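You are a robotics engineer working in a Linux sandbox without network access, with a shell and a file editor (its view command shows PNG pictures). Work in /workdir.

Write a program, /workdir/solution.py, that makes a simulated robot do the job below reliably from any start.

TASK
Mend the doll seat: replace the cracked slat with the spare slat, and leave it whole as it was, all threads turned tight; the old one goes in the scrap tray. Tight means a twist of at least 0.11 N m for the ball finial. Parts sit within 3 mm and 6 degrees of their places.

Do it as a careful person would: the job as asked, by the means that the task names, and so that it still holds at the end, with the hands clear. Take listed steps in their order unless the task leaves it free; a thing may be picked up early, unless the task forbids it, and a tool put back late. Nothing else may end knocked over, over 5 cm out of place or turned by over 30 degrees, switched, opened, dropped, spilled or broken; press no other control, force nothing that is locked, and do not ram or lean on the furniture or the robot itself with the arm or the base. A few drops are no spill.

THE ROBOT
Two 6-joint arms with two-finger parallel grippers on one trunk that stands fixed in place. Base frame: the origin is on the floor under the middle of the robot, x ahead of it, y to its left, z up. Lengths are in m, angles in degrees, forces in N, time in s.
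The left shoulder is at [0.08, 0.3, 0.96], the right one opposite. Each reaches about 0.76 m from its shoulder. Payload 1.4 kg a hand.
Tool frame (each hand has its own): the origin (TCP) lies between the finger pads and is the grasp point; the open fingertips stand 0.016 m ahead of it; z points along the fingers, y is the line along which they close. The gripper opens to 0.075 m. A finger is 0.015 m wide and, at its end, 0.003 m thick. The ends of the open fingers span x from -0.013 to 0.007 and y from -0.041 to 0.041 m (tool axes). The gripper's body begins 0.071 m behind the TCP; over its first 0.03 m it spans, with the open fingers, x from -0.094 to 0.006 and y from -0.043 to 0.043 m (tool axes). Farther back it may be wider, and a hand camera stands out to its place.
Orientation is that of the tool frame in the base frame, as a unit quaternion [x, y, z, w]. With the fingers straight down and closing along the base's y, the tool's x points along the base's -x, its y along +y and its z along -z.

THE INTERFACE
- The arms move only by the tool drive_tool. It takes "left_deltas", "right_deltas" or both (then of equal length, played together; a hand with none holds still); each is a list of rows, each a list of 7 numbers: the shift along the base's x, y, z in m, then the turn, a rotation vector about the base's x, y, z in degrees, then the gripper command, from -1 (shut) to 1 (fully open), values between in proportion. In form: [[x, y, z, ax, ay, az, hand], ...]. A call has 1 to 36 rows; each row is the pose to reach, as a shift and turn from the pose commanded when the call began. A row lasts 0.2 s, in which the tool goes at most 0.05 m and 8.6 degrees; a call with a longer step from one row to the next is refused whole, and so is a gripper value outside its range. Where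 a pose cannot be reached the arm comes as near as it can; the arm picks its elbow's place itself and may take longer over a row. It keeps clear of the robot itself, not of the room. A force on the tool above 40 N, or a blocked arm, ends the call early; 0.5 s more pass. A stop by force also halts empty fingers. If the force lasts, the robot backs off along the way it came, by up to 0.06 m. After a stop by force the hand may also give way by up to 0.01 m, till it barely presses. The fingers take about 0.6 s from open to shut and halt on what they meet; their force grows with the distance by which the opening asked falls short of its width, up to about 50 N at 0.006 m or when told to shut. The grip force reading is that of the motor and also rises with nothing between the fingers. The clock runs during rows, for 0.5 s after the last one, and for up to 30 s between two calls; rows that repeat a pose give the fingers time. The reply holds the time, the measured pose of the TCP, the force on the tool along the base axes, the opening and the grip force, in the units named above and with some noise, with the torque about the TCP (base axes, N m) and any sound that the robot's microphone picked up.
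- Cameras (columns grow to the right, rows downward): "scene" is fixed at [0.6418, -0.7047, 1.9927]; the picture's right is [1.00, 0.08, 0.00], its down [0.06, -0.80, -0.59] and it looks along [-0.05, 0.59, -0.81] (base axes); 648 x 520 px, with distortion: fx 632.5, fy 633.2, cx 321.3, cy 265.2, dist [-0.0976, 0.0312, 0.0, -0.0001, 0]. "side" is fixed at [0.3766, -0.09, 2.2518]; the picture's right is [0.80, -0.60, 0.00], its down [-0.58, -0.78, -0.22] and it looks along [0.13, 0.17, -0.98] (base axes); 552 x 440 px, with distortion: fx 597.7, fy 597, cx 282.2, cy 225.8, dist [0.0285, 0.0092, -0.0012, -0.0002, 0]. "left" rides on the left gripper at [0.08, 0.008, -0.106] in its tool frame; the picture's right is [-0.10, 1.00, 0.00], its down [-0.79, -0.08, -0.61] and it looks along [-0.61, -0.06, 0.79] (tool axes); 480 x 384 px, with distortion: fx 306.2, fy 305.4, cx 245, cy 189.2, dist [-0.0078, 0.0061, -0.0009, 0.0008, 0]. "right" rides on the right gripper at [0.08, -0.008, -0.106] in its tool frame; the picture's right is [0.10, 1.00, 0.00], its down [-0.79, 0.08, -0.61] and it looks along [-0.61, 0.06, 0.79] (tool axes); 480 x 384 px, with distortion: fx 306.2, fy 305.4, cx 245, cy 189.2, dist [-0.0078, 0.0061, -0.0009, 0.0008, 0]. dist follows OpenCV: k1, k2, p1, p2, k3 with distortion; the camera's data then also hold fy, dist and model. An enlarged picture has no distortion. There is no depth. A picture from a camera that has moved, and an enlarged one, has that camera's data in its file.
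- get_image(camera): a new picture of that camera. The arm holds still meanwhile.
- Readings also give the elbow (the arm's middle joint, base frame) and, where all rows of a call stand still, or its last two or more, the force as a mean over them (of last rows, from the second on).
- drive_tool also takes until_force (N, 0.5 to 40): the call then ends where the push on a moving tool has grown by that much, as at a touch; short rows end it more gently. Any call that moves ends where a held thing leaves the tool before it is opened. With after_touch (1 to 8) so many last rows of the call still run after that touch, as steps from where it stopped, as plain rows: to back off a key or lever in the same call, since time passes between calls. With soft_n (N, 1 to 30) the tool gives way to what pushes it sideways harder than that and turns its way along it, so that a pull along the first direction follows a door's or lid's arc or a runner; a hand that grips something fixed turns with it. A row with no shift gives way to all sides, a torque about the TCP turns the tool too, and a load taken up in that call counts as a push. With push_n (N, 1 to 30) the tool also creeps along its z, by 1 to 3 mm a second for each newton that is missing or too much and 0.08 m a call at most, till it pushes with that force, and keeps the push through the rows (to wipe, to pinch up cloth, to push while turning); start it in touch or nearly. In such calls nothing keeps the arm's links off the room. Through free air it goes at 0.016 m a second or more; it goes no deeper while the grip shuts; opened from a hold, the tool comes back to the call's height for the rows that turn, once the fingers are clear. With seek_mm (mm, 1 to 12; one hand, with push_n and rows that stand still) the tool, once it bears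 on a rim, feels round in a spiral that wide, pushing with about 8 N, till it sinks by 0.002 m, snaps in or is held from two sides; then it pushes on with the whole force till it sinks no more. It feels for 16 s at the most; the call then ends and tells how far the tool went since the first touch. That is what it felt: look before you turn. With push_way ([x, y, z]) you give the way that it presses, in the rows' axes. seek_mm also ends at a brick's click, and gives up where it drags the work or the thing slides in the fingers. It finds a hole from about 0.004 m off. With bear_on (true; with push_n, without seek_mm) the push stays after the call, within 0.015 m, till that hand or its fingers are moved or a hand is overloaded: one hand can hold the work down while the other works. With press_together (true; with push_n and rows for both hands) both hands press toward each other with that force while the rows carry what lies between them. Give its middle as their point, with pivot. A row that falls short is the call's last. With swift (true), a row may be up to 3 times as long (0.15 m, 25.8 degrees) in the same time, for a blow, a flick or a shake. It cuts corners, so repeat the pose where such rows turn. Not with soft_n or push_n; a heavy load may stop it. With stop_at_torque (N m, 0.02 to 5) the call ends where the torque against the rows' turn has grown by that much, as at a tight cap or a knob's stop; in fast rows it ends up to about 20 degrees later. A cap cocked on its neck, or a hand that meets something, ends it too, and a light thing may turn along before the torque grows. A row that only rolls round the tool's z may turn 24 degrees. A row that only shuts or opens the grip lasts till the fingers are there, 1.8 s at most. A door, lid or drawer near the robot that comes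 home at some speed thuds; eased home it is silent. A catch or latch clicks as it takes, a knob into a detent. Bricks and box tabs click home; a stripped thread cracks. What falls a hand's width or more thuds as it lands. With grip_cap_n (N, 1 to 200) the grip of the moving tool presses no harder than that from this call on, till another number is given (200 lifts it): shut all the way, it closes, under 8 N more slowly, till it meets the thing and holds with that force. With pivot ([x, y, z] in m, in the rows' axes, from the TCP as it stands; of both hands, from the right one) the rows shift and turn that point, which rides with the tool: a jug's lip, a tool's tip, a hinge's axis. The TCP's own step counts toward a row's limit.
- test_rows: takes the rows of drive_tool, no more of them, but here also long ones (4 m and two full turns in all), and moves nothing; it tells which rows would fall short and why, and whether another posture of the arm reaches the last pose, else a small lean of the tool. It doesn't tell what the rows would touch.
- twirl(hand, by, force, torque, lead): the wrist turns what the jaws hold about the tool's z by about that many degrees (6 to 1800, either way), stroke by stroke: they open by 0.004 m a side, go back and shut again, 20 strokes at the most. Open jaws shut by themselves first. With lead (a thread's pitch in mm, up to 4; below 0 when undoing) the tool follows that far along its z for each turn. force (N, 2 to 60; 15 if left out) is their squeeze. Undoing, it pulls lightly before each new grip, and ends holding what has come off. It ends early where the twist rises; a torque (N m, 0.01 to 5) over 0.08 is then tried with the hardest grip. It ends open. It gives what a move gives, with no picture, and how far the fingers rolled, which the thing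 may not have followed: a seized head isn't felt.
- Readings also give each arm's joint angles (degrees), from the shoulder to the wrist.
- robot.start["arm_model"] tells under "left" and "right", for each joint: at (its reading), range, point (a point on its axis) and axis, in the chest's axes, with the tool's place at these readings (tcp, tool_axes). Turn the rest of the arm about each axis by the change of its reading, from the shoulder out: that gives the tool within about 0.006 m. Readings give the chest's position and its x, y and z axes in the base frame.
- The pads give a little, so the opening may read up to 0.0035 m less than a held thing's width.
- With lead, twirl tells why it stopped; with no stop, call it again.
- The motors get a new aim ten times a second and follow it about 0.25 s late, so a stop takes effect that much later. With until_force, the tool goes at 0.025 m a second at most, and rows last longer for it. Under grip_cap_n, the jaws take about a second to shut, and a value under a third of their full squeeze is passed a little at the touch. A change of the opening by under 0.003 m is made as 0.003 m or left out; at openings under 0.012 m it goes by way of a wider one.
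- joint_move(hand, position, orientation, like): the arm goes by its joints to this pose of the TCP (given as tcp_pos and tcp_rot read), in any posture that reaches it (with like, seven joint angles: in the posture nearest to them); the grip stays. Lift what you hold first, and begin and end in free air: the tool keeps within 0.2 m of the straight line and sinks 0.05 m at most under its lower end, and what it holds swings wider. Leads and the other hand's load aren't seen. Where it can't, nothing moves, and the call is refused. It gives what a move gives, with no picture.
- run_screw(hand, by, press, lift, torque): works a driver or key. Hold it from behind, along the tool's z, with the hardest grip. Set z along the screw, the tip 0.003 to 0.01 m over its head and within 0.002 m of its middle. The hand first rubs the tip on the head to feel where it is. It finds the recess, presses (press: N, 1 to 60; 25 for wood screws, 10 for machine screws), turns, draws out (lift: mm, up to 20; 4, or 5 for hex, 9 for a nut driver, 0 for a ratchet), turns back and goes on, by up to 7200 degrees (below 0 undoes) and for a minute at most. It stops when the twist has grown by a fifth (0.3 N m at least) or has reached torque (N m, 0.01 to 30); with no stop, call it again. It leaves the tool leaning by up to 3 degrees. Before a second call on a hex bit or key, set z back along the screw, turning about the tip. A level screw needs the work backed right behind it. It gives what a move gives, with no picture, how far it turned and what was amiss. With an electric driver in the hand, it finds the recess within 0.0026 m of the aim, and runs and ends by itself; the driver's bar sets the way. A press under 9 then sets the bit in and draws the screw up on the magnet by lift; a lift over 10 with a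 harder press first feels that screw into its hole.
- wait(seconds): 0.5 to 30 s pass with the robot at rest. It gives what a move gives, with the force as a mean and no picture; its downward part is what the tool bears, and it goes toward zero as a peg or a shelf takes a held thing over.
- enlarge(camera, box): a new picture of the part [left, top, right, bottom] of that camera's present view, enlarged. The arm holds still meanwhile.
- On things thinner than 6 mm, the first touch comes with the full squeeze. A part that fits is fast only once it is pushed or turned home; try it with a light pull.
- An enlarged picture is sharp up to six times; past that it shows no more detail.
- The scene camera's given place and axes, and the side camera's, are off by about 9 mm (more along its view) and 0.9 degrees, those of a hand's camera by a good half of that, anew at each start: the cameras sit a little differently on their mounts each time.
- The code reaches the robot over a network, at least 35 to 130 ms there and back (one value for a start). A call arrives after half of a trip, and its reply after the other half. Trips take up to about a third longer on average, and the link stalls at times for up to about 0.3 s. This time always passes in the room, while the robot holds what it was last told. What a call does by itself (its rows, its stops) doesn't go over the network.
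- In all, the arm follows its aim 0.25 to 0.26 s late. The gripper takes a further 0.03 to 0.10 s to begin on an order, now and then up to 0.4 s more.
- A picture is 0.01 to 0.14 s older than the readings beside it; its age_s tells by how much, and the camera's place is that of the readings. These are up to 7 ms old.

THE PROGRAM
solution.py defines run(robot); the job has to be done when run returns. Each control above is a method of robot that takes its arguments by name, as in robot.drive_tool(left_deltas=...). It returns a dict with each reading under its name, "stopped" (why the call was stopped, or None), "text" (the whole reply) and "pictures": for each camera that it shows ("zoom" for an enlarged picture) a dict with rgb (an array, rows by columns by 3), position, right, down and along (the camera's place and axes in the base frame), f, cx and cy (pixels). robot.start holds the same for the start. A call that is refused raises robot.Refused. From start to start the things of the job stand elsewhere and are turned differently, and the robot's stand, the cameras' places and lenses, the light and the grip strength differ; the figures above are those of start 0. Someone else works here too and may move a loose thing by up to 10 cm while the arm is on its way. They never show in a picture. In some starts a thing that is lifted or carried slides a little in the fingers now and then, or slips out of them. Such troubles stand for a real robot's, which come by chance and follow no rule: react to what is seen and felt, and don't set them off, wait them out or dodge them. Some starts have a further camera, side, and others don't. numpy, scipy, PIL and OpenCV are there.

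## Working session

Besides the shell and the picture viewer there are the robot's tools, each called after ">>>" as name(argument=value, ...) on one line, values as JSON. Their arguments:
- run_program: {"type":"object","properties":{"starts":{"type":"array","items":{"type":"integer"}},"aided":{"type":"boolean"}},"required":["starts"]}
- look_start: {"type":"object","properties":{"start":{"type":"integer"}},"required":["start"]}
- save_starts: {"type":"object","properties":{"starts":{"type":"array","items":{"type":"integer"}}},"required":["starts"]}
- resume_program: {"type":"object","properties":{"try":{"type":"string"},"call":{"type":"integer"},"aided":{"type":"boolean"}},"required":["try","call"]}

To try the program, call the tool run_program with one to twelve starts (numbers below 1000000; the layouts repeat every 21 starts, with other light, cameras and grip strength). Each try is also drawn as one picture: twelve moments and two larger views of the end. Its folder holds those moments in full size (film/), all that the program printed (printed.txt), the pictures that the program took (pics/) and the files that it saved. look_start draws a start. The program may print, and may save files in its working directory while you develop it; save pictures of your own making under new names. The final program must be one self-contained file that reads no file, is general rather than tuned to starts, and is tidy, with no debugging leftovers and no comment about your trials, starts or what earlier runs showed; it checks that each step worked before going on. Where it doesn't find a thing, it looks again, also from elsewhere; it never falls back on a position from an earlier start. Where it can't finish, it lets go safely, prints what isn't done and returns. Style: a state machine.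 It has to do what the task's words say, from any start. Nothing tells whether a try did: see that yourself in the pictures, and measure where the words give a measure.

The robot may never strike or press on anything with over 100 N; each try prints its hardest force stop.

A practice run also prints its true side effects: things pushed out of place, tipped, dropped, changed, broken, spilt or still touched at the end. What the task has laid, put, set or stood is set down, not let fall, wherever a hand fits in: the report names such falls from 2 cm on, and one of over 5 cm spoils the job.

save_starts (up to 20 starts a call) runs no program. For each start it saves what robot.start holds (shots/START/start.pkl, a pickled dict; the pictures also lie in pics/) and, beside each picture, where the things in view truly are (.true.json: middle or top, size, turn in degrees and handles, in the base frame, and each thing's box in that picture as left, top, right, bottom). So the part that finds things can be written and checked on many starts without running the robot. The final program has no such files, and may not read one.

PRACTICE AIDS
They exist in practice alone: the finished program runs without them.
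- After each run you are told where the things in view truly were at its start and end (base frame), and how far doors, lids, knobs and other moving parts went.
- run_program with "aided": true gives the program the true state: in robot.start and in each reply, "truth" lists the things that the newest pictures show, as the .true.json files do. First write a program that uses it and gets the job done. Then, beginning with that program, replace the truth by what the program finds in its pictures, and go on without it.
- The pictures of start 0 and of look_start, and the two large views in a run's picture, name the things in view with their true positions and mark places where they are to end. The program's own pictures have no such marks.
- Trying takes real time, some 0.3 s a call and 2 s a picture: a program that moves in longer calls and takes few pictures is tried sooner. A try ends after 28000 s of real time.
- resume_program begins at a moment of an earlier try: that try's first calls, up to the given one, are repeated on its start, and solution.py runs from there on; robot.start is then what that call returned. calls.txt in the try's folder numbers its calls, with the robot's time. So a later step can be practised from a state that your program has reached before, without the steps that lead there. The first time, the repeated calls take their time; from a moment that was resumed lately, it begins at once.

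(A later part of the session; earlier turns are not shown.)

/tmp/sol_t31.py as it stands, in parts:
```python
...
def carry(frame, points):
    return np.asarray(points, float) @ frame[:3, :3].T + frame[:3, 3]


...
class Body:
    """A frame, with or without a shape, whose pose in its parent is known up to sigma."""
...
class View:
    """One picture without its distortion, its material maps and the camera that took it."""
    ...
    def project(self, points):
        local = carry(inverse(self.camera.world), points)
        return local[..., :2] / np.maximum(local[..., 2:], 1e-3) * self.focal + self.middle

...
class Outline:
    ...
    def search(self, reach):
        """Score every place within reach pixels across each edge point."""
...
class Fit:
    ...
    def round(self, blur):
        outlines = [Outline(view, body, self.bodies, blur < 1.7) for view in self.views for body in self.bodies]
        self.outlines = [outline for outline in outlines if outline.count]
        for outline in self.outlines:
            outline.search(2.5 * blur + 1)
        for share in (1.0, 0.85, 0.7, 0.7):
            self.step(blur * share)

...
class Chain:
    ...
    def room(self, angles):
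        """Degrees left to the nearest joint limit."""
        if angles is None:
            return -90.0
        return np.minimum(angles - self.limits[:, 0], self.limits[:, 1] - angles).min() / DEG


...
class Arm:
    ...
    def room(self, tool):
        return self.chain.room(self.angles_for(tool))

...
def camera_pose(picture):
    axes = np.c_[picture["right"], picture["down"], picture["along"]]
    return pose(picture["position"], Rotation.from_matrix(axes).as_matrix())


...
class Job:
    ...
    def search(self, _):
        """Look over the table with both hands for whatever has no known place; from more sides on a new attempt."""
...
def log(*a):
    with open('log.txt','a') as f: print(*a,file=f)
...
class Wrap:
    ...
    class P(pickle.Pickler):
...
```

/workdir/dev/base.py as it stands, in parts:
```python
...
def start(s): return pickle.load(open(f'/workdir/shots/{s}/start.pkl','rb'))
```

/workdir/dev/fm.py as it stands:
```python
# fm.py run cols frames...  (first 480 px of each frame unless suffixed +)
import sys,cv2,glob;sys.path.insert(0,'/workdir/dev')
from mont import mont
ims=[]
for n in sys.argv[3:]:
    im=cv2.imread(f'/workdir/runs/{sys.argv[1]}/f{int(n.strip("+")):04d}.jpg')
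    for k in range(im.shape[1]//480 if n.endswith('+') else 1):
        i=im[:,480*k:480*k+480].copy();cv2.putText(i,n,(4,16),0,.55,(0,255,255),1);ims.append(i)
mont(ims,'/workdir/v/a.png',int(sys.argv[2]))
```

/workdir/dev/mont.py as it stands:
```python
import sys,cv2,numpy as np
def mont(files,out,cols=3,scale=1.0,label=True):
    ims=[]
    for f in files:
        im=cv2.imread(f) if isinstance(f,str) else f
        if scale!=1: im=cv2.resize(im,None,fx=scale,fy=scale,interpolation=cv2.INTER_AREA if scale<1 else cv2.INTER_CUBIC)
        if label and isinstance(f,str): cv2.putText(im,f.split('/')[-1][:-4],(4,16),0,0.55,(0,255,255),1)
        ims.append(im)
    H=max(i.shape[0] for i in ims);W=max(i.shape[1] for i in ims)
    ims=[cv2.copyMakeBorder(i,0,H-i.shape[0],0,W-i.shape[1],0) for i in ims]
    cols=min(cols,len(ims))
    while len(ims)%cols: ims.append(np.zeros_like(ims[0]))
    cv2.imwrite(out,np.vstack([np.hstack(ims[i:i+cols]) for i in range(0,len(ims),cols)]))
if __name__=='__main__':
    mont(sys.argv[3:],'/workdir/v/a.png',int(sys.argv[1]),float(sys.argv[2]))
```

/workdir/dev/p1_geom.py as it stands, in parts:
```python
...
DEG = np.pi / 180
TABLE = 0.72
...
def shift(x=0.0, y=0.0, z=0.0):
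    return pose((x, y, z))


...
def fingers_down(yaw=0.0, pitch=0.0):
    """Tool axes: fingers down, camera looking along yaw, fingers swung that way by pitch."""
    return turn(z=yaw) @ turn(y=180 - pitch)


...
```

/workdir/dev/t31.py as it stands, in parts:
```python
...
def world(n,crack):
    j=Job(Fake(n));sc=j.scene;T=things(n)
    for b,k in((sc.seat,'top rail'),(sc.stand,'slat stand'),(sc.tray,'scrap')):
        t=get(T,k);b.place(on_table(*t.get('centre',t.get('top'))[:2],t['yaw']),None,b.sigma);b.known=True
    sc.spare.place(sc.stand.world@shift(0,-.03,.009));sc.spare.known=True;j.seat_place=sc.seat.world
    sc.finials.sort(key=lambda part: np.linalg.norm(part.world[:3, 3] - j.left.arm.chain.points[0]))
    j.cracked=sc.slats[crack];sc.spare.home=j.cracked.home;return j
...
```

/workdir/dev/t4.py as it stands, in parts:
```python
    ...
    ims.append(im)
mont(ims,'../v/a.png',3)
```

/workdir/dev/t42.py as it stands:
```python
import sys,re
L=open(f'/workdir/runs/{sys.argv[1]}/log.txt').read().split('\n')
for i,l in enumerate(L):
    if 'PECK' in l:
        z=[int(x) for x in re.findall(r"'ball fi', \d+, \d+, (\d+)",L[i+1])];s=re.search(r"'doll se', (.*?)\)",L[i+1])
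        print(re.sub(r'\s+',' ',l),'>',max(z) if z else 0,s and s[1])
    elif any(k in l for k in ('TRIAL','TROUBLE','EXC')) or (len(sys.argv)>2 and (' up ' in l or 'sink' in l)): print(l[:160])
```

```bash
cd /workdir/dev; cat p1_geom.py | sed -n 1,94p; cat > t51.py <<'E'
import sys;sys.argv=['x','none']
src=open('t31.py').read().split("if __name__")[0];exec(src)
j=world(3,0);a=j.left.arm;sh=a.chain.points[0];print(a.chain.limits/DEG,sh)
for yaw in (0,30,60,90,120,150):
  print('yaw',yaw)
  for r in (.25,.3,.35,.4,.45,.5,.55,.6,.65,.7):
    ok=[]
    for lean in range(-50,61,5):
        t=shift(sh[0]+r,sh[1],TABLE+.015)@fingers_down(yaw,lean)@shift(0,0,-.009)
        ok.append(lean if a.room(t)>5 else None)
    v=[x for x in ok if x is not None];print(f' {r}:',(min(v),max(v)) if v else None,end='')
  print()
E
python3 t51.py
```

```text
from collections import Counter, namedtuple
from dataclasses import dataclass
from functools import partial
from itertools import dropwhile, islice, product

import cv2
import numpy as np
from scipy.ndimage import median_filter
from scipy.optimize import least_squares
from scipy.spatial import ConvexHull
from scipy.spatial.transform import Rotation

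MM = 1e-3
DEG = np.pi / 180
TABLE = 0.72


# ---------------------------------------------------------------- poses (4 x 4 matrices)

def rotation(vector):
    angle = np.linalg.norm(vector)
    if angle < 1e-12:
        return np.eye(3)
    x, y, z = np.asarray(vector) / angle
    k = np.array([[0, -z, y], [z, 0, -x], [-y, x, 0]])
    return np.eye(3) + np.sin(angle) * k + (1 - np.cos(angle)) * k @ k


def rotation_vector(matrix):
    return Rotation.from_matrix(matrix).as_rotvec()


def pose(position=(0, 0, 0), matrix=None):
    result = np.eye(4)
    result[:3, 3] = position
    if matrix is not None:
        result[:3, :3] = matrix
    return result


def shift(x=0.0, y=0.0, z=0.0):
    return pose((x, y, z))


def turn(x=0.0, y=0.0, z=0.0):
    """A pure turn by this rotation vector, in degrees."""
    return pose(matrix=rotation(np.array([x, y, z]) * DEG))


def raised(frame, height):
    return shift(z=height) @ frame


def inverse(frame):
    return pose(-frame[:3, 3] @ frame[:3, :3], frame[:3, :3].T)


def carry(frame, points):
    return np.asarray(points, float) @ frame[:3, :3].T + frame[:3, 3]


def gap(frame, goal):
    """Shift and turn (outer axes) that lead from frame to goal."""
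    return np.r_[goal[:3, 3] - frame[:3, 3], rotation_vector(goal[:3, :3] @ frame[:3, :3].T)]


def moved(frame, step):
    return pose(frame[:3, 3] + step[:3], rotation(step[3:]) @ frame[:3, :3])


def heading(frame):
    return np.arctan2(frame[1, 0], frame[0, 0]) / DEG


def tilt(frame):
    return np.arccos(np.clip(frame[2, 2], -1, 1)) / DEG


def wrap(degrees, period=360):
    return (degrees + period / 2) % period - period / 2


def on_table(x, y, yaw=0.0):
    return shift(x, y, TABLE) @ turn(z=yaw)


def fingers_down(yaw=0.0, pitch=0.0):
    """Tool axes: fingers down, camera looking along yaw, fingers swung that way by pitch."""
    return turn(z=yaw) @ turn(y=180 - pitch)


def spread(x, y, z, about_x, about_y, about_z):
    """Standard deviations of a pose, from mm and degrees."""
    return np.array([x * MM, y * MM, z * MM, about_x * DEG, about_y * DEG, about_z * DEG])
[[-148.  173.]
 [ -88.  118.]
 [   2.  175.]
 [ -88.   88.]
 [   2.  178.]
 [-118.  118.]] [0.06  0.3   0.919]
yaw 0
 0.25: (-45, 35) 0.3: (-35, 50) 0.35: (-25, 55) 0.4: (-15, 60) 0.45: (-5, 60) 0.5: (5, 60) 0.55: (15, 60) 0.6: (25, 60) 0.65: (40, 60) 0.7: (55, 60)
yaw 30
 0.25: (-50, 45) 0.3: (-40, 60) 0.35: (-30, 60) 0.4: (-20, 60) 0.45: (-10, 60) 0.5: (5, 60) 0.55: (15, 60) 0.6: (30, 60) 0.65: (45, 60) 0.7: (60, 60)
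yaw 60
 0.25: (-50, 60) 0.3: (-50, 60) 0.35: (-45, 60) 0.4: (-35, 60) 0.45: (-20, 60) 0.5: (-5, 60) 0.55: (20, 60) 0.6: (45, 60) 0.65: None 0.7: None
yaw 90
 0.25: (-50, 40) 0.3: (-50, 40) 0.35: (-50, 45) 0.4: (-50, 50) 0.45: (-50, 50) 0.5: (-35, 50) 0.55: None 0.6: None 0.65: None 0.7: None
yaw 120
 0.25: (-50, 0) 0.3: (-50, 0) 0.35: (-50, -5) 0.4: (-50, -5) 0.45: (-50, -10) 0.5: (-50, -10) 0.55: (-50, -15) 0.6: (-50, -30) 0.65: None 0.7: None
yaw 150
 0.25: None 0.3: None 0.35: None 0.4: None 0.45: None 0.5: None 0.55: None 0.6: None 0.65: None 0.7: None
```

```bash
cd /workdir/dev; cat > t52.py <<'E'
import sys,glob,re
for r in sys.argv[1:]:
  for d in sorted(glob.glob(f'../runs/{r}_start*')):
    L=open(d+'/log.txt').read().split('\n');seq=[]
    for i,l in enumerate(L):
        m=re.search(r'PECK \[(.*?)\] spot \[(.*?)\] cot (\S+) drop (\S+)',l)
        if m:
            f=[float(v) for v in m[1].split()];c=float(m[3]);z=[(int(a),int(b)) for a,b in re.findall(r"'ball fi', \d+, \d+, (\d+), \S+, (\d+)",L[i+1]) if int(a)>918]
            seq.append(f'{(f[0]+c*f[2])/c:.1f}/{float(m[4]):.1f}/{z[0][0]-925 if z else "?"}')
        elif l.startswith('## cp') and seq: print(d[8:].replace('_start',':'),f'c{c:.1f}',len(seq),' '.join(seq[-7:]),'' if 'tighten' in l else 'FAIL');seq=[]
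E
python3 t52.py 052 053 054
```

```text
053:1 c2.0 2 0.9/0.0/0 -2.6/2.6/-3 
053:1 c0.8 2 1.7/0.0/0 -2.9/2.5/-3 
053:10 c2.7 6 -6.7/0.0/-4 -2.0/0.4/-5 -0.2/0.3/-5 3.3/0.0/-2 -0.1/0.5/-4 -2.1/1.9/-6 
053:14 c1.9 2 1.5/0.0/0 -2.8/2.6/-3 
053:17 c0.9 2 0.5/0.0/0 -3.0/2.4/-3 
053:17 c0.9 2 1.1/0.0/0 -3.4/2.5/-3 
053:18 c0.8 2 1.1/0.0/? -2.1/2.8/? 
053:18 c0.6 2 1.9/0.0/? -2.6/2.5/? 
053:4 c2.6 3 1.1/0.0/0 0.3/0.0/0 -2.1/3.2/-3 
053:4 c0.7 2 1.1/0.0/0 -2.3/2.6/-3 
053:6 c1.9 2 1.2/0.0/0 -2.1/3.4/-3 
053:6 c0.6 2 2.4/0.0/0 -1.0/2.8/-3 
053:7 c2.0 2 2.1/0.0/0 -2.5/2.4/-3 
053:7 c0.6 2 2.7/0.0/0 -2.3/2.4/-3 
053:8 c0.9 2 -0.4/0.0/0 -2.2/2.5/-3 
053:8 c0.6 2 2.4/0.0/0 -2.4/2.5/-3 
053:9 c1.8 2 1.4/0.0/0 -1.9/1.9/-2 
053:9 c0.6 3 -2.4/0.0/-3 3.5/0.0/0 -2.3/1.8/-3 
054:10 c2.4 2 0.9/0.0/0 -2.2/2.7/-3 
054:10 c0.9 2 -0.1/0.0/0 -2.5/2.5/-3 
054:11 c1.7 2 3.5/0.0/2 -1.7/2.0/0 
054:13 c1.8 2 0.5/0.0/? -2.3/2.5/? 
054:13 c0.9 2 2.1/0.0/? -2.5/2.4/? 
054:14 c1.9 2 1.7/0.0/0 -2.4/2.6/-3 
054:14 c0.5 2 4.3/0.0/0 -0.9/2.3/-3 
054:15 c1.8 3 1.8/0.0/0 0.6/0.0/0 -3.6/3.2/-3 
054:15 c0.5 2 1.1/0.0/0 -4.7/2.4/-3 
054:16 c2.1 3 0.0/0.0/0 1.2/0.0/0 -2.8/3.0/-3 
054:16 c0.6 2 1.8/0.0/0 -3.1/2.2/-3 
054:19 c2.3 3 0.4/0.0/-1 2.2/0.0/0 -2.3/3.0/-3 
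054:19 c0.6 2 1.2/0.0/0 -2.4/2.6/-3 
054:2 c2.4 18 -0.3/0.9/0 -0.5/0.8/0 -0.3/1.1/0 -0.5/0.8/0 -0.5/0.7/0 -0.5/0.7/0 -0.2/0.8/0 FAIL
054:2 c2.5 3 2.1/0.0/0 0.3/0.0/0 -1.9/3.1/-3 
054:2 c0.6 2 1.0/0.0/0 -2.0/2.3/-3 
```

```bash
cd /workdir/dev; python3 t42.py 054_start2 | cut -c1-120 | head -26; grep -B1 -A1 PECK ../runs/054_start2/log.txt | grep truth | sed -n '1p;3p;10p;18p;21p' | cut -c1-150; grep -A1 PECK ../runs/054_start11/log.txt | head -0; python3 fm.py 054_start11 2 1091 1105 | tail -1
```

```text
1448 PECK [-1.86 2.85 2.1 ] spot [3.27 2.4 ] cot 2.44 drop 0.00 next [ 1. -0.] > 925 503, 201, 815, -8.0, 0
1464 PECK [-3.85 0.09 2.12] spot [ 1.43 -0.4 ] cot 2.39 drop 0.09 next [-0.1 -0. ] > 925 503, 201, 815, -8.0, 0
1480 PECK [-4.36 -0.66 2.22] spot [ 1.06 -1.17] cot 2.37 drop 0.07 next [-0.2 -0. ] > 925 503, 201, 815, -8.0, 0
1497 PECK [-4.94 -0.12 1.69] spot [-0.08 -0.57] cot 2.35 drop 0.37 next [-1. -0.] > 925 503, 201, 815, -8.0, 0
1514 PECK [-5.4 0.41 1.75] spot [ 0.28 -0.11] cot 2.36 drop 0.66 next [-0.7 0.1] > 925 503, 201, 815, -8.0, 0
1524 PECK [-5.33 -0.16 1.72] spot [ 0.22 -0.67] cot 2.36 drop 0.63 next [-0.7 0.1] > 925 503, 201, 815, -8.0, 0
1533 PECK [-5.15 -0.66 1.86] spot [ 0.75 -1.2 ] cot 2.38 drop 0.62 next [-0.7 0.1] > 925 503, 201, 815, -8.0, 0
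1543 PECK [-5.76 0.07 1.69] spot [ 0.02 -0.46] cot 2.36 drop 0.75 next [-0.7 0.1] > 925 503, 201, 815, -8.0, 0
1557 PECK [-5.71 -0.45 1.66] spot [-0.08 -0.96] cot 2.37 drop 0.72 next [-0.6 -0. ] > 925 503, 201, 815, -8.0, 0
1571 PECK [-5.69 -0.59 1.78] spot [ 0.49 -1.14] cot 2.38 drop 0.82 next [-0.5 -0. ] > 925 503, 201, 815, -8.0, 0
1582 PECK [-5.71 -0.4 1.67] spot [ 0.39 -0.91] cot 2.38 drop 0.90 next [ 0.8 -0. ] > 925 503, 201, 815, -8.0, 0
1593 PECK [-4.84 0.07 1.74] spot [ 1.46 -0.44] cot 2.41 drop 0.87 next [ 0.7 -0. ] > 925 503, 201, 815, -8.0, 0
1610 PECK [-5.51 0.59 1.75] spot [0.74 0.09] cot 2.40 drop 0.85 next [0.4 0.1] > 925 503, 201, 815, -8.0, 0
1627 PECK [-5.2 -0.13 1.81] spot [ 1.67 -0.68] cot 2.41 drop 1.05 next [0.3 0.2] > 925 504, 201, 815, -8.0, 0
1636 PECK [-5.83 0.34 1.96] spot [ 0.89 -0.18] cot 2.39 drop 0.85 next [0.2 0.2] > 925 504, 201, 815, -8.0, 0
1649 PECK [-5.53 0.01 1.77] spot [ 0.44 -0.44] cot 2.40 drop 0.71 next [0.3 0.2] > 925 504, 201, 815, -8.0, 0
1666 PECK [-5.22 -0.26 1.69] spot [ 0.57 -0.68] cot 2.42 drop 0.70 next [0.3 0.3] > 925 504, 201, 815, -8.0, 0
1680 PECK [-5.05 0.09 1.86] spot [ 1.55 -0.39] cot 2.44 drop 0.85 next [1.2 0.2] > 925 504, 201, 815, -8.0, 0
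TROUBLE 1692.3 fit Trouble('the left finial does not go on its stud') ['fit', 'perch']
1711 PECK [-0.29 1.18 2.19] spot [5.19 0.66] cot 2.50 drop 0.00 next [ 1. -0.] > 925 504, 201, 815, -8.0, 0
1726 PECK [-4.53 -0.23 2.17] spot [ 0.66 -0.77] cot 2.39 drop 0.00 next [ 2.2 -0. ] > 925 504, 202, 815, -8.0, 0
1742 PECK [-2.97 0.25 -0.72] spot [ 2.84 -0.33] cot 2.45 drop 3.09 next [ 2. -0.] > 922 504, 201, 815, -8.0, 0
2140 PECK [-0.48 1.3 1.77] spot [0.58 1.2 ] cot 0.60 drop 0.00 next [ 0.1 -0.1] > 925 508, 203, 815, -11.0, 0
2156 PECK [-0.36 -0.31 -1.36] spot [ 0.21 -0.37] cot 0.60 drop 2.31 next [-0.2 -0. ] > 922 508, 203, 815, -11.0, 0
      truth ('doll se', 503, 201, 815, -8.0, 0) ('ball fi', 410, 423, 744, -27.0, 0) ('ball fi', 580, 252, 925, 24.0, 0)
      truth ('doll se', 503, 201, 815, -8.0, 0) ('ball fi', 410, 423, 744, -27.0, 0) ('ball fi', 581, 248, 925, 24.0, 1)
      truth ('doll se', 503, 201, 815, -8.0, 0) ('ball fi', 410, 423, 744, -27.0, 0) ('ball fi', 581, 247, 925, 23.0, 1)
      truth ('doll se', 504, 201, 815, -8.0, 0) ('ball fi', 410, 423, 744, -27.0, 0) ('ball fi', 582, 247, 925, 22.0, 2)
      truth ('doll se', 504, 201, 815, -8.0, 0) ('ball fi', 410, 423, 744, -27.0, 0) ('ball fi', 584, 249, 922, 20.0, 0)
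```

View /workdir/v/a.png

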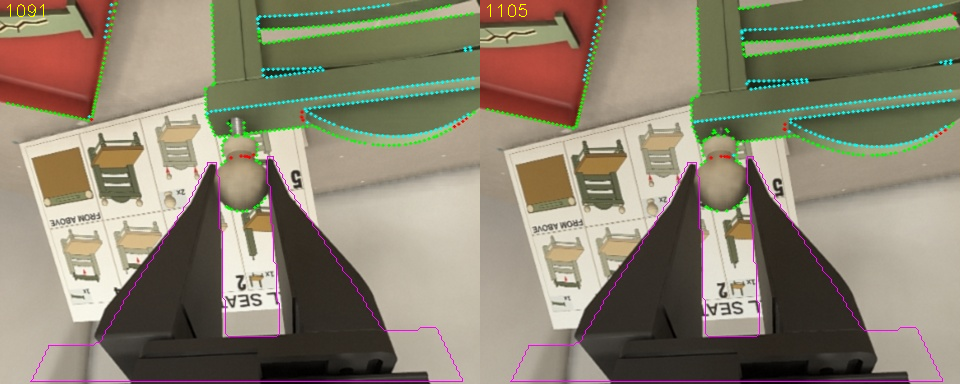

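```bash
cd /workdir/dev; grep -hE "^[0-9]+ (seen|lift) " ../runs/05[34]_start*/log.txt | sed -E 's/^[0-9]+ //; s/ +/ /g' | tr '\n' ';' | cut -c1-5000
```

```text
seen 5.67 [ 0.2 -0.82 6.68];seen 5.88 [-1.06 -0.08 7.03];seen 6.35 [ 0.26 -0.56 6.99];lift 16.1;seen 5.83 [-0.51 -1.32 6.72];seen 5.88 [ 0.03 -0.07 4.82];seen 6.13 [-0.66 -1.95 7.22];lift 14.5;seen 5.61 [ 0.12 -0.61 6.16];seen 5.88 [-0.34 -0.41 6.71];seen 6.3 [ 0.38 -1. 7.21];lift 14.2;seen 5.72 [-0.02 -0.24 6.19];seen 5.88 [-2.18 -1.62 7.24];seen 6.19 [ 0.44 -0.41 6.98];lift 16.5;seen 5.67 [ 1.33 -1.73 7.89];seen 5.88 [-0.94 -0.01 5.99];seen 6.35 [ 1.38 -1.37 8.88];lift 13.5;seen 5.67 [ 0. -0.91 6.2 ];seen 5.88 [-0.64 -1.98 7.26];seen 6.16 [ 0.04 -1.92 6.99];lift 12.6;seen 5.67 [ 1.93 -0.95 8.48];lift 8.2;seen 5.88 [-0.9 -0.83 7.02];seen 6.35 [ 1.78 -0.58 8.65];lift 17.6;seen 5.64 [-0.16 -0.99 6.96];seen 5.88 [-0.34 -1.16 7.63];seen 6.13 [-0.07 -1. 7.48];lift 17.5;seen 5.67 [ 1.31 -0.14 7.15];seen 5.88 [-0.63 -1.16 7.87];seen 6.35 [1.28 0.1 7.27];lift 15.5;seen 5.64 [ 2.63 -1.48 8.51];lift 7.7;seen 5.88 [-0.81 -2.21 8.56];lift 8.6;seen 6.35 [ 1.86 -0.8 7.16];lift 13.8;seen 5.67 [-1.05 -0.21 6.89];seen 5.88 [-0.22 0.55 6.85];seen 6.35 [-0.73 -0.44 7.14];lift 15.2;seen 5.67 [-0.36 -0.54 6.7 ];seen 5.88 [-0.28 0.93 7.53];seen 6.35 [-0.14 -0.67 7.15];lift 16.6;seen 5.67 [-0.26 -0.97 7.2 ];seen 5.88 [-0.99 0.18 6.81];seen 6.35 [ 0.06 -1.04 7.57];lift 14.5;seen 5.78 [-1.35 -1.3 7.62];seen 5.88 [-1.29 0.26 6.75];seen 6.13 [-1.58 -1.71 8.18];lift 15.0;seen 5.67 [-1.16 -0.65 6.44];seen 5.88 [-0.96 0.62 7.42];seen 6.35 [-0.94 -0.75 7.23];lift 16.7;seen 5.81 [-0.29 -0.75 7.06];seen 6.19 [-0.97 -0.87 7.96];lift 16.8;seen 5.67 [-0.6 -1.2 7.1];seen 5.88 [-1.34 0.58 6.99];seen 6.35 [-0.28 -1.22 7.46];lift 13.0;seen 5.67 [-0.99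 -1.9 7.09];seen 5.88 [-1.57 -1.61 7.34];seen 6.24 [-0.97 -2. 7.65];lift 16.7;seen 5.67 [-0.28 -0.99 7.04];seen 5.88 [-1.23 0.3 7.21];seen 6.35 [ 0.14 -0.87 7.63];lift 15.4;seen 5.69 [-1.34 -1.8 7.18];seen 5.88 [-2.55 -0.65 7.54];seen 6.16 [-1.13 -2.01 7.59];lift 16.0;seen 5.67 [-1.16 -0.82 6.4 ];seen 5.88 [-0.69 0.26 6.97];seen 6.35 [-0.81 -0.89 6.85];lift 14.8;seen 5.88 [-1.75 -1.1 8.63];lift 8.4;seen 6.3 [-1.26 -1.65 9.32];lift 18.5;seen 5.67 [-1.26 -0.97 6.46];seen 5.88 [-0.82 0.44 7.34];seen 6.35 [-0.81 -1.01 6.93];lift 15.1;seen 5.67 [-0.3 -1.49 6.62];seen 5.88 [-0.17 0.14 6.57];seen 6.27 [-0.62 -1.35 7.01];lift 17.3;seen 5.67 [-1.07 -0.5 6.63];seen 5.88 [-0.74 0.57 7.2 ];seen 6.35 [-1.12 -0.85 7.31];lift 13.9;seen 5.88 [0.45 0.01 5.46];seen 6.24 [-1.96 -1.38 7.69];lift 17.7;seen 5.88 [ 0.05 -0.53 6.09];seen 6.32 [ 0.44 -0.66 7.02];lift 13.9;seen 5.69 [-0.24 -1.23 6.67];seen 5.88 [-1.92 -1.78 7.41];seen 6.16 [-0.37 -1.55 7.02];lift 14.4;seen 5.67 [ 1.43 -1.74 8.17];seen 5.88 [-1.22 -0.72 7.16];seen 6.35 [ 1.46 -1.53 8.29];lift 13.1;seen 5.88 [-0.01 -0.96 6.23];seen 6.16 [ 0.36 -1.38 6.43];lift 15.3;seen 5.67 [ 0.99 -1.19 7.99];seen 5.88 [-1.08 -0.53 6.66];seen 6.35 [ 1.56 -1.54 8.6 ];lift 25.5;seen 5.83 [-0.84 -2.75 7.66];seen 5.88 [-0.44 0.18 5.93];seen 6.19 [-0.46 -2.62 7.4 ];lift 15.6;seen 5.67 [ 0.33 -0.79 7.03];seen 5.88 [-1.19 -0.19 6.55];seen 6.35 [ 0.38 -0.45 7.28];lift 16.5;seen 5.78 [ 0.34 -0.09 6.1 ];seen 5.88 [-6.41 -0.31 10.78];lift 7.8;seen 6.21 [ 0.32 -0.17 6.71];lift 15.5;seen 5.67 [ 1.88 -0.94 8.46];lift 8.5;seen 5.88 [-0.92 -0.91 7.27];seen 6.35 [ 1.96 -1.06 9.05];lift 22.8;seen 5.61 [-0.33 -2.23 6.4 ];seen 5.88 [-1.68 -2.5 6.86];seen 6.19 [-0.52 -1.83 7.2 ];lift 7.0;seen 6.49 [ 0.03 -1.71 9.75];lift 18.0;seen 5.67 [-0.5 -0.92 7.01];seen 5.88 [-1.5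 0.59 7.24];seen 6.35 [-0.11 -0.91 7.6 ];lift 16.0;seen 5.78 [-1.64 -1.21 7.12];seen 5.88 [-0.87 0.38 7.2 ];seen 6.13 [-2.21 -1.52 8.3 ];lift 17.1;seen 5.67 [ 0.48 -0.95 7.44];seen 5.88 [-0.94 -0. 6.36];seen 6.35 [ 0.49 -0.54 7.46];lift 17.6;seen 5.86 [ 0.33 -1.64 6.58];seen 6.17 [-0.39 -0.97 6.48];lift 15.3;seen 5.67 [-0.23 -0.8 6.85];seen 5.88 [-1.28 0.28 6.98];seen 6.35 [-0.11 -1.19 7.57];lift 13.6;seen 5.64 [-1.65 -1.74 7.54];seen 5.88 [-2.41 -1.11 7.39];seen 6.16 [-1.33 -1.61 7.76];lift 17.2;seen 5.67 [-0.33 -1.18 7.38];seen 5.88 [-1.41 0.4 7.33];seen 6.35 [-0.13 -1.21 7.69];lift 14.5;seen 5.61 [-1.56 -1.86 7.1 ];seen 5.88 [-2.22 -1.7 7.52];seen 6.16 [-1.42 -2.04 7.79];lift 14.4;seen 5.67 [ 1.19 -0.39 7.25];seen 5.88 [-0.6 -0.44 6.79];seen 6.35 [ 1.43 -0.49 7.79];lift 12.7;seen 5.72 [ 0.61 -1.26 6.89];seen 5.88 [-1.05 -1.31 7.15];seen 6.24 [ 1.1 -1.36 7.8 ];lift 16.6;seen 5.67 [-0.26 -0.96 7.05];seen 5.88 [-1.05 0.22 6.89];seen 6.35 [ 0.07 -1.08 7.58];lift 15.2;seen 5.61 [-1.04 -1.46 7.38];seen 5.88 [-1.23 -1.39 7.67];seen 6.16 [-0.99 -1.51 8.18];lift 20.4;
```

```bash
cd /workdir/dev; L=../runs/054_start15/log.txt; awk '/## cp .* fit middle slat/{f=1} /## cp .* fetch top slat/{f=0} f' $L | grep -vE "look#|align|sink" | cut -c1-150 | head -50; grep -h "TROUBLE" ../runs/05[0-4]_start*/log.txt | sed -E "s/^TROUBLE [0-9.]+ //; s/\[.*//; s/stopped in row.*\): //" | sort | uniq -c | sort -rn | head -30
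```

```text
## cp 637 fit middle slat t=1076.9
1118 half [-0.84  0.48  3.1   0.72  2.75  0.06] [6.17 0.04]
      truth ('doll se', 480, 123, 815, -11.0, 0) ('back sl', 490, 181, 908, -11.0, 4)
1122 sunk (0, 0) [ 4.63 -0.16  1.3   0.11  2.26  0.08] [ 3.75 -1.14]
      truth ('doll se', 480, 123, 815, -11.0, 0) ('back sl', 495, 180, 906, -11.0, 3)
1144 half [-2.    0.31 -4.3   1.28  5.2  -0.02] [  1.49 -10.05]
      truth ('doll se', 480, 123, 815, -11.0, 0) ('back sl', 489, 181, 904, -11.0, 4)
1148 sunk (0, 0) [ -0.38  -0.74 -17.27   0.9    8.46  -0.62] [ -8.14 -26.4 ]
      truth ('doll se', 480, 123, 815, -11.0, 0) ('back sl', 492, 180, 894, -11.0, 4)
1153 home [ 2.47 -0.35 28.39  0.24 -0.21 -0.12]
      truth ('doll se', 479, 125, 815, -10.0, 0) ('back sl', 489, 183, 871, -10.0, 3)
1155 home [ 3.34 -0.61 28.52 -0.26 -2.29 -0.4 ]
      truth ('doll se', 480, 125, 815, -10.0, 0) ('back sl', 490, 183, 870, -10.0, 3)
TROUBLE 1155.4 fit Trouble('the middle slat sticks on its way down') ['fit', 'slide_home']
## cp 713 recover  t=1155.4
1167 out 23.5 [ 1.03 -1.01 49.07  0.13  2.87 -0.28]
      truth ('doll se', 479, 125, 815, -10.0, 0) ('back sl', 489, 183, 891, -10.0, 2)
1170 out 38.9 [-0.14  0.38 87.95 -0.45  1.1   0.32]
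      truth ('doll se', 479, 125, 815, -10.0, 0) ('back sl', 486, 185, 929, -9.0, 1)
1173 out 14.2 [ -0.29   0.07 101.75   0.08  -0.06  -0.37]
      truth ('doll se', 479, 125, 815, -10.0, 0) ('back sl', 485, 185, 943, -10.0, 1)
## cp 727 fit middle slat t=1172.6
1207 half [-1.61  0.35 -1.64 -0.12  3.56  0.01] [ 2.16 -5.41]
      truth ('doll se', 479, 125, 815, -10.0, 0) ('back sl', 487, 184, 903, -10.0, 4)
1211 sunk (0, 0) [  0.12  -0.58 -17.2   -0.24   7.6   -0.28] [ -9.   -25.39]
      truth ('doll se', 479, 125, 815, -10.0, 0) ('back sl', 490, 183, 892, -10.0, 5)
1216 home [ 1.45 -0.42 21.35  0.24  0.71 -0.85]
      truth ('doll se', 478, 126, 815, -9.0, 0) ('back sl', 487, 185, 862, -9.0, 3)
1219 home [ 2.71 -0.57 20.82  0.12 -1.41 -0.35]
      truth ('doll se', 478, 126, 815, -9.0, 0) ('back sl', 488, 184, 861, -9.0, 3)
TROUBLE 1218.6 fit Trouble('the middle slat sticks on its way down') ['fit', 'slide_home']
## cp 776 recover  t=1218.6
1230 out 39.2 [ 1.4  -0.33 57.21  0.17  0.6   0.23]
      truth ('doll se', 478, 126, 815, -9.0, 0) ('back sl', 486, 184, 897, -8.0, 1)
1234 out 41.4 [-0.51  0.37 98.55 -0.26  0.3  -0.11]
      truth ('doll se', 478, 126, 815, -9.0, 0) ('back sl', 484, 186, 938, -9.0, 1)
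## cp 788 fit middle slat t=1233.5
1276 half [ 1.12  1.34  0.5   0.03 -1.6   1.25] [-1.23  2.22]
      truth ('doll se', 477, 127, 815, -8.0, 0) ('back sl', 482, 187, 906, -7.0, 1)
1281 sunk (0, 0) [ 6.49  0.63 -3.28  0.03 -2.3   1.2 ] [-5.77 -0.79]
      truth ('doll se', 477, 127, 815, -8.0, 0) ('back sl', 488, 186, 902, -7.0, 2)
1348 half [-1.28  0.66 -3.38  1.41  3.45  0.16] [ 0.51 -7.25]
      truth ('doll se', 477, 127, 815, -8.0, 0) ('back sl', 482, 186, 900, -8.0, 6)
1353 sunk (0, 0) [  2.16   0.54 -10.17   1.16   3.73   0.32] [ -6.15 -14.2 ]
      truth ('doll se', 477, 127, 815, -8.0, 0) ('back sl', 486, 185, 893, -8.0, 6)
1358 home [ 1.34  0.34 27.89  0.19  0.26  0.29]
      truth ('doll se', 477, 128, 815, -8.0, 0) ('back sl', 485, 187, 862, -8.0, 2)
1361 home [ 1.65  0.24  2.37 -0.39 -0.07  0.02]
      truth ('doll se', 476, 128, 815, -8.0, 0) ('spare s', 485, 187, 802, -8.0, 1) ('back sl', 485, 187, 837, -9.0, 2)
1364 home [ 1.64  0.19  2.34 -0.38 -0.09  0.07]
      8 fetch Trouble('the left finial is out of reach') 
      6 fetch Trouble('the left hand does not get where it should') 
      5 park Trouble('there is no room for the spare slat') 
      5 fetch Trouble('the left arm was stopped: the arm was blocked; the commanded pose is now the measured one') 
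      5 fetch Missing('the left finial is not to be seen') 
      4 scrap Trouble('the cracked slat is not down in the tray') 
      4 fetch Trouble('the left arm was stopped: the arm was blocked (forearm on something outside); the commanded pose is now the me 
      3 recover Trouble('the left arm was stopped: the arm was blocked (forearm on something outside); the commanded pose is now the mea 
      3 fetch Trouble('the left arm was stopped: the force on the tool passed its limit at 40 N (the readings are from after the stop 
      2 tighten Missing('the left finial is not between the fingers') 
      2 search Missing('the left finial is not to be seen') 
      2 park Missing('the slat stand is not to be seen') 
      2 fit Trouble('the middle slat sticks on its way down') 
      1 search Missing('the spare slat is not to be seen') 
      1 search Missing('the seat is not to be seen') 
      1 scrap Missing('the scrap tray is not to be seen') 
      1 remove Missing('the seat is not to be seen') 
      1 recover Trouble('the left arm was stopped: the arm was blocked; the commanded pose is now the measured one') 
      1 fit Trouble('the left finial does not go on its stud') 
      1 fit Trouble('the left arm was stopped: the held thing left the tool; the commanded pose is now the measured one') 
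      1 fetch Trouble('the left arm was stopped: the held thing left the tool; the commanded pose is now the measured one') 
      1 fetch Missing('the top rail is not to be seen') 
      1 fetch Missing('the spare slat is not to be seen') 
      1 fetch Missing('the right finial is not to be seen') 
      1 fetch Missing('the middle slat is not to be seen') 
```

```bash
cd /workdir/dev; cat > t53.py <<'E'
import sys;sys.argv=['x','none']
src=open('t31.py').read().split("if __name__")[0];exec(src)
ims=[]
for n in (0,3,7,12,16,19):
    j=world(n,0);p=j.link.robot.start['pictures']['scene'];v=View(p,Body(camera_pose(p)));im=v.rgb.astype(np.uint8)[...,::-1].copy();S=j.scene.stand.world
    im=cv2.resize(im,None,fx=1.5,fy=1.5)
    def line(a,b,c): P=(v.project(carry(S,[a,b]))*1.5).round().astype(int);cv2.line(im,tuple(P[0]),tuple(P[1]),c,1)
    line((-.19,-.2,0),(-.19,.6,0),(0,0,255))
    for y in (0,.1,.2,.3): line((-.19,y,0),(-.19,y,.3),(0,255,255))
    c=(v.project(carry(S,[-.1,.15,.1]))*1.5).astype(int);x0,y0=max(c[0]-220,0),max(c[1]-190,0)
    im=im[y0:y0+380,x0:x0+440].copy();cv2.putText(im,str(n),(4,20),0,.7,(0,255,255),2);ims.append(im)
cv2.imwrite('../v/a.png',np.vstack([np.hstack(ims[:3]),np.hstack(ims[3:])]))
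E
python3 t53.py
```

```text
Traceback (most recent call last):
  File "/workdir/dev/t53.py", line 12, in <module>
    cv2.imwrite('../v/a.png',np.vstack([np.hstack(ims[:3]),np.hstack(ims[3:])]))
                             ~~~~~~~~~^^^^^^^^^^^^^^^^^^^^^^^^^^^^^^^^^^^^^^^^^
ValueError: all the input array dimensions except for the concatenation axis must match exactly, but along dimension 1, the array at index 0 has size 1320 and the array at index 1 has size 1293
```

View /workdir/v/a.png

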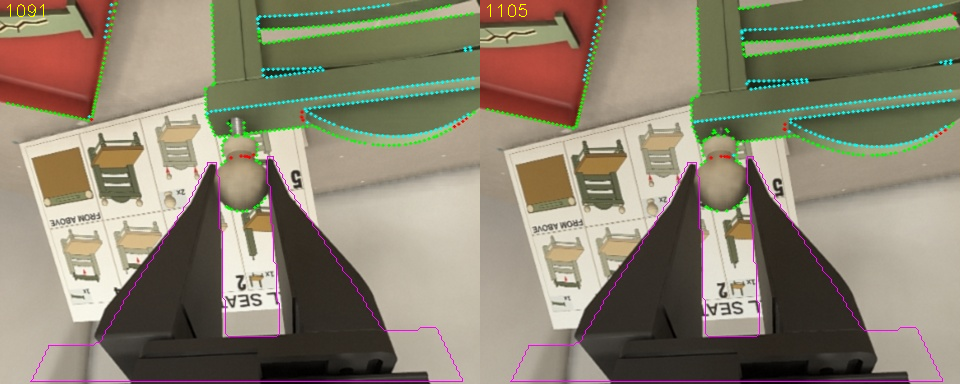

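```bash
cd /workdir/dev; sed -i 's/im=im\[y0:y0+380,x0:x0+440\].copy();/im=cv2.resize(im[y0:y0+380,x0:x0+440],(440,380));/' t53.py; python3 t53.py && echo ok
```

```text
ok
```

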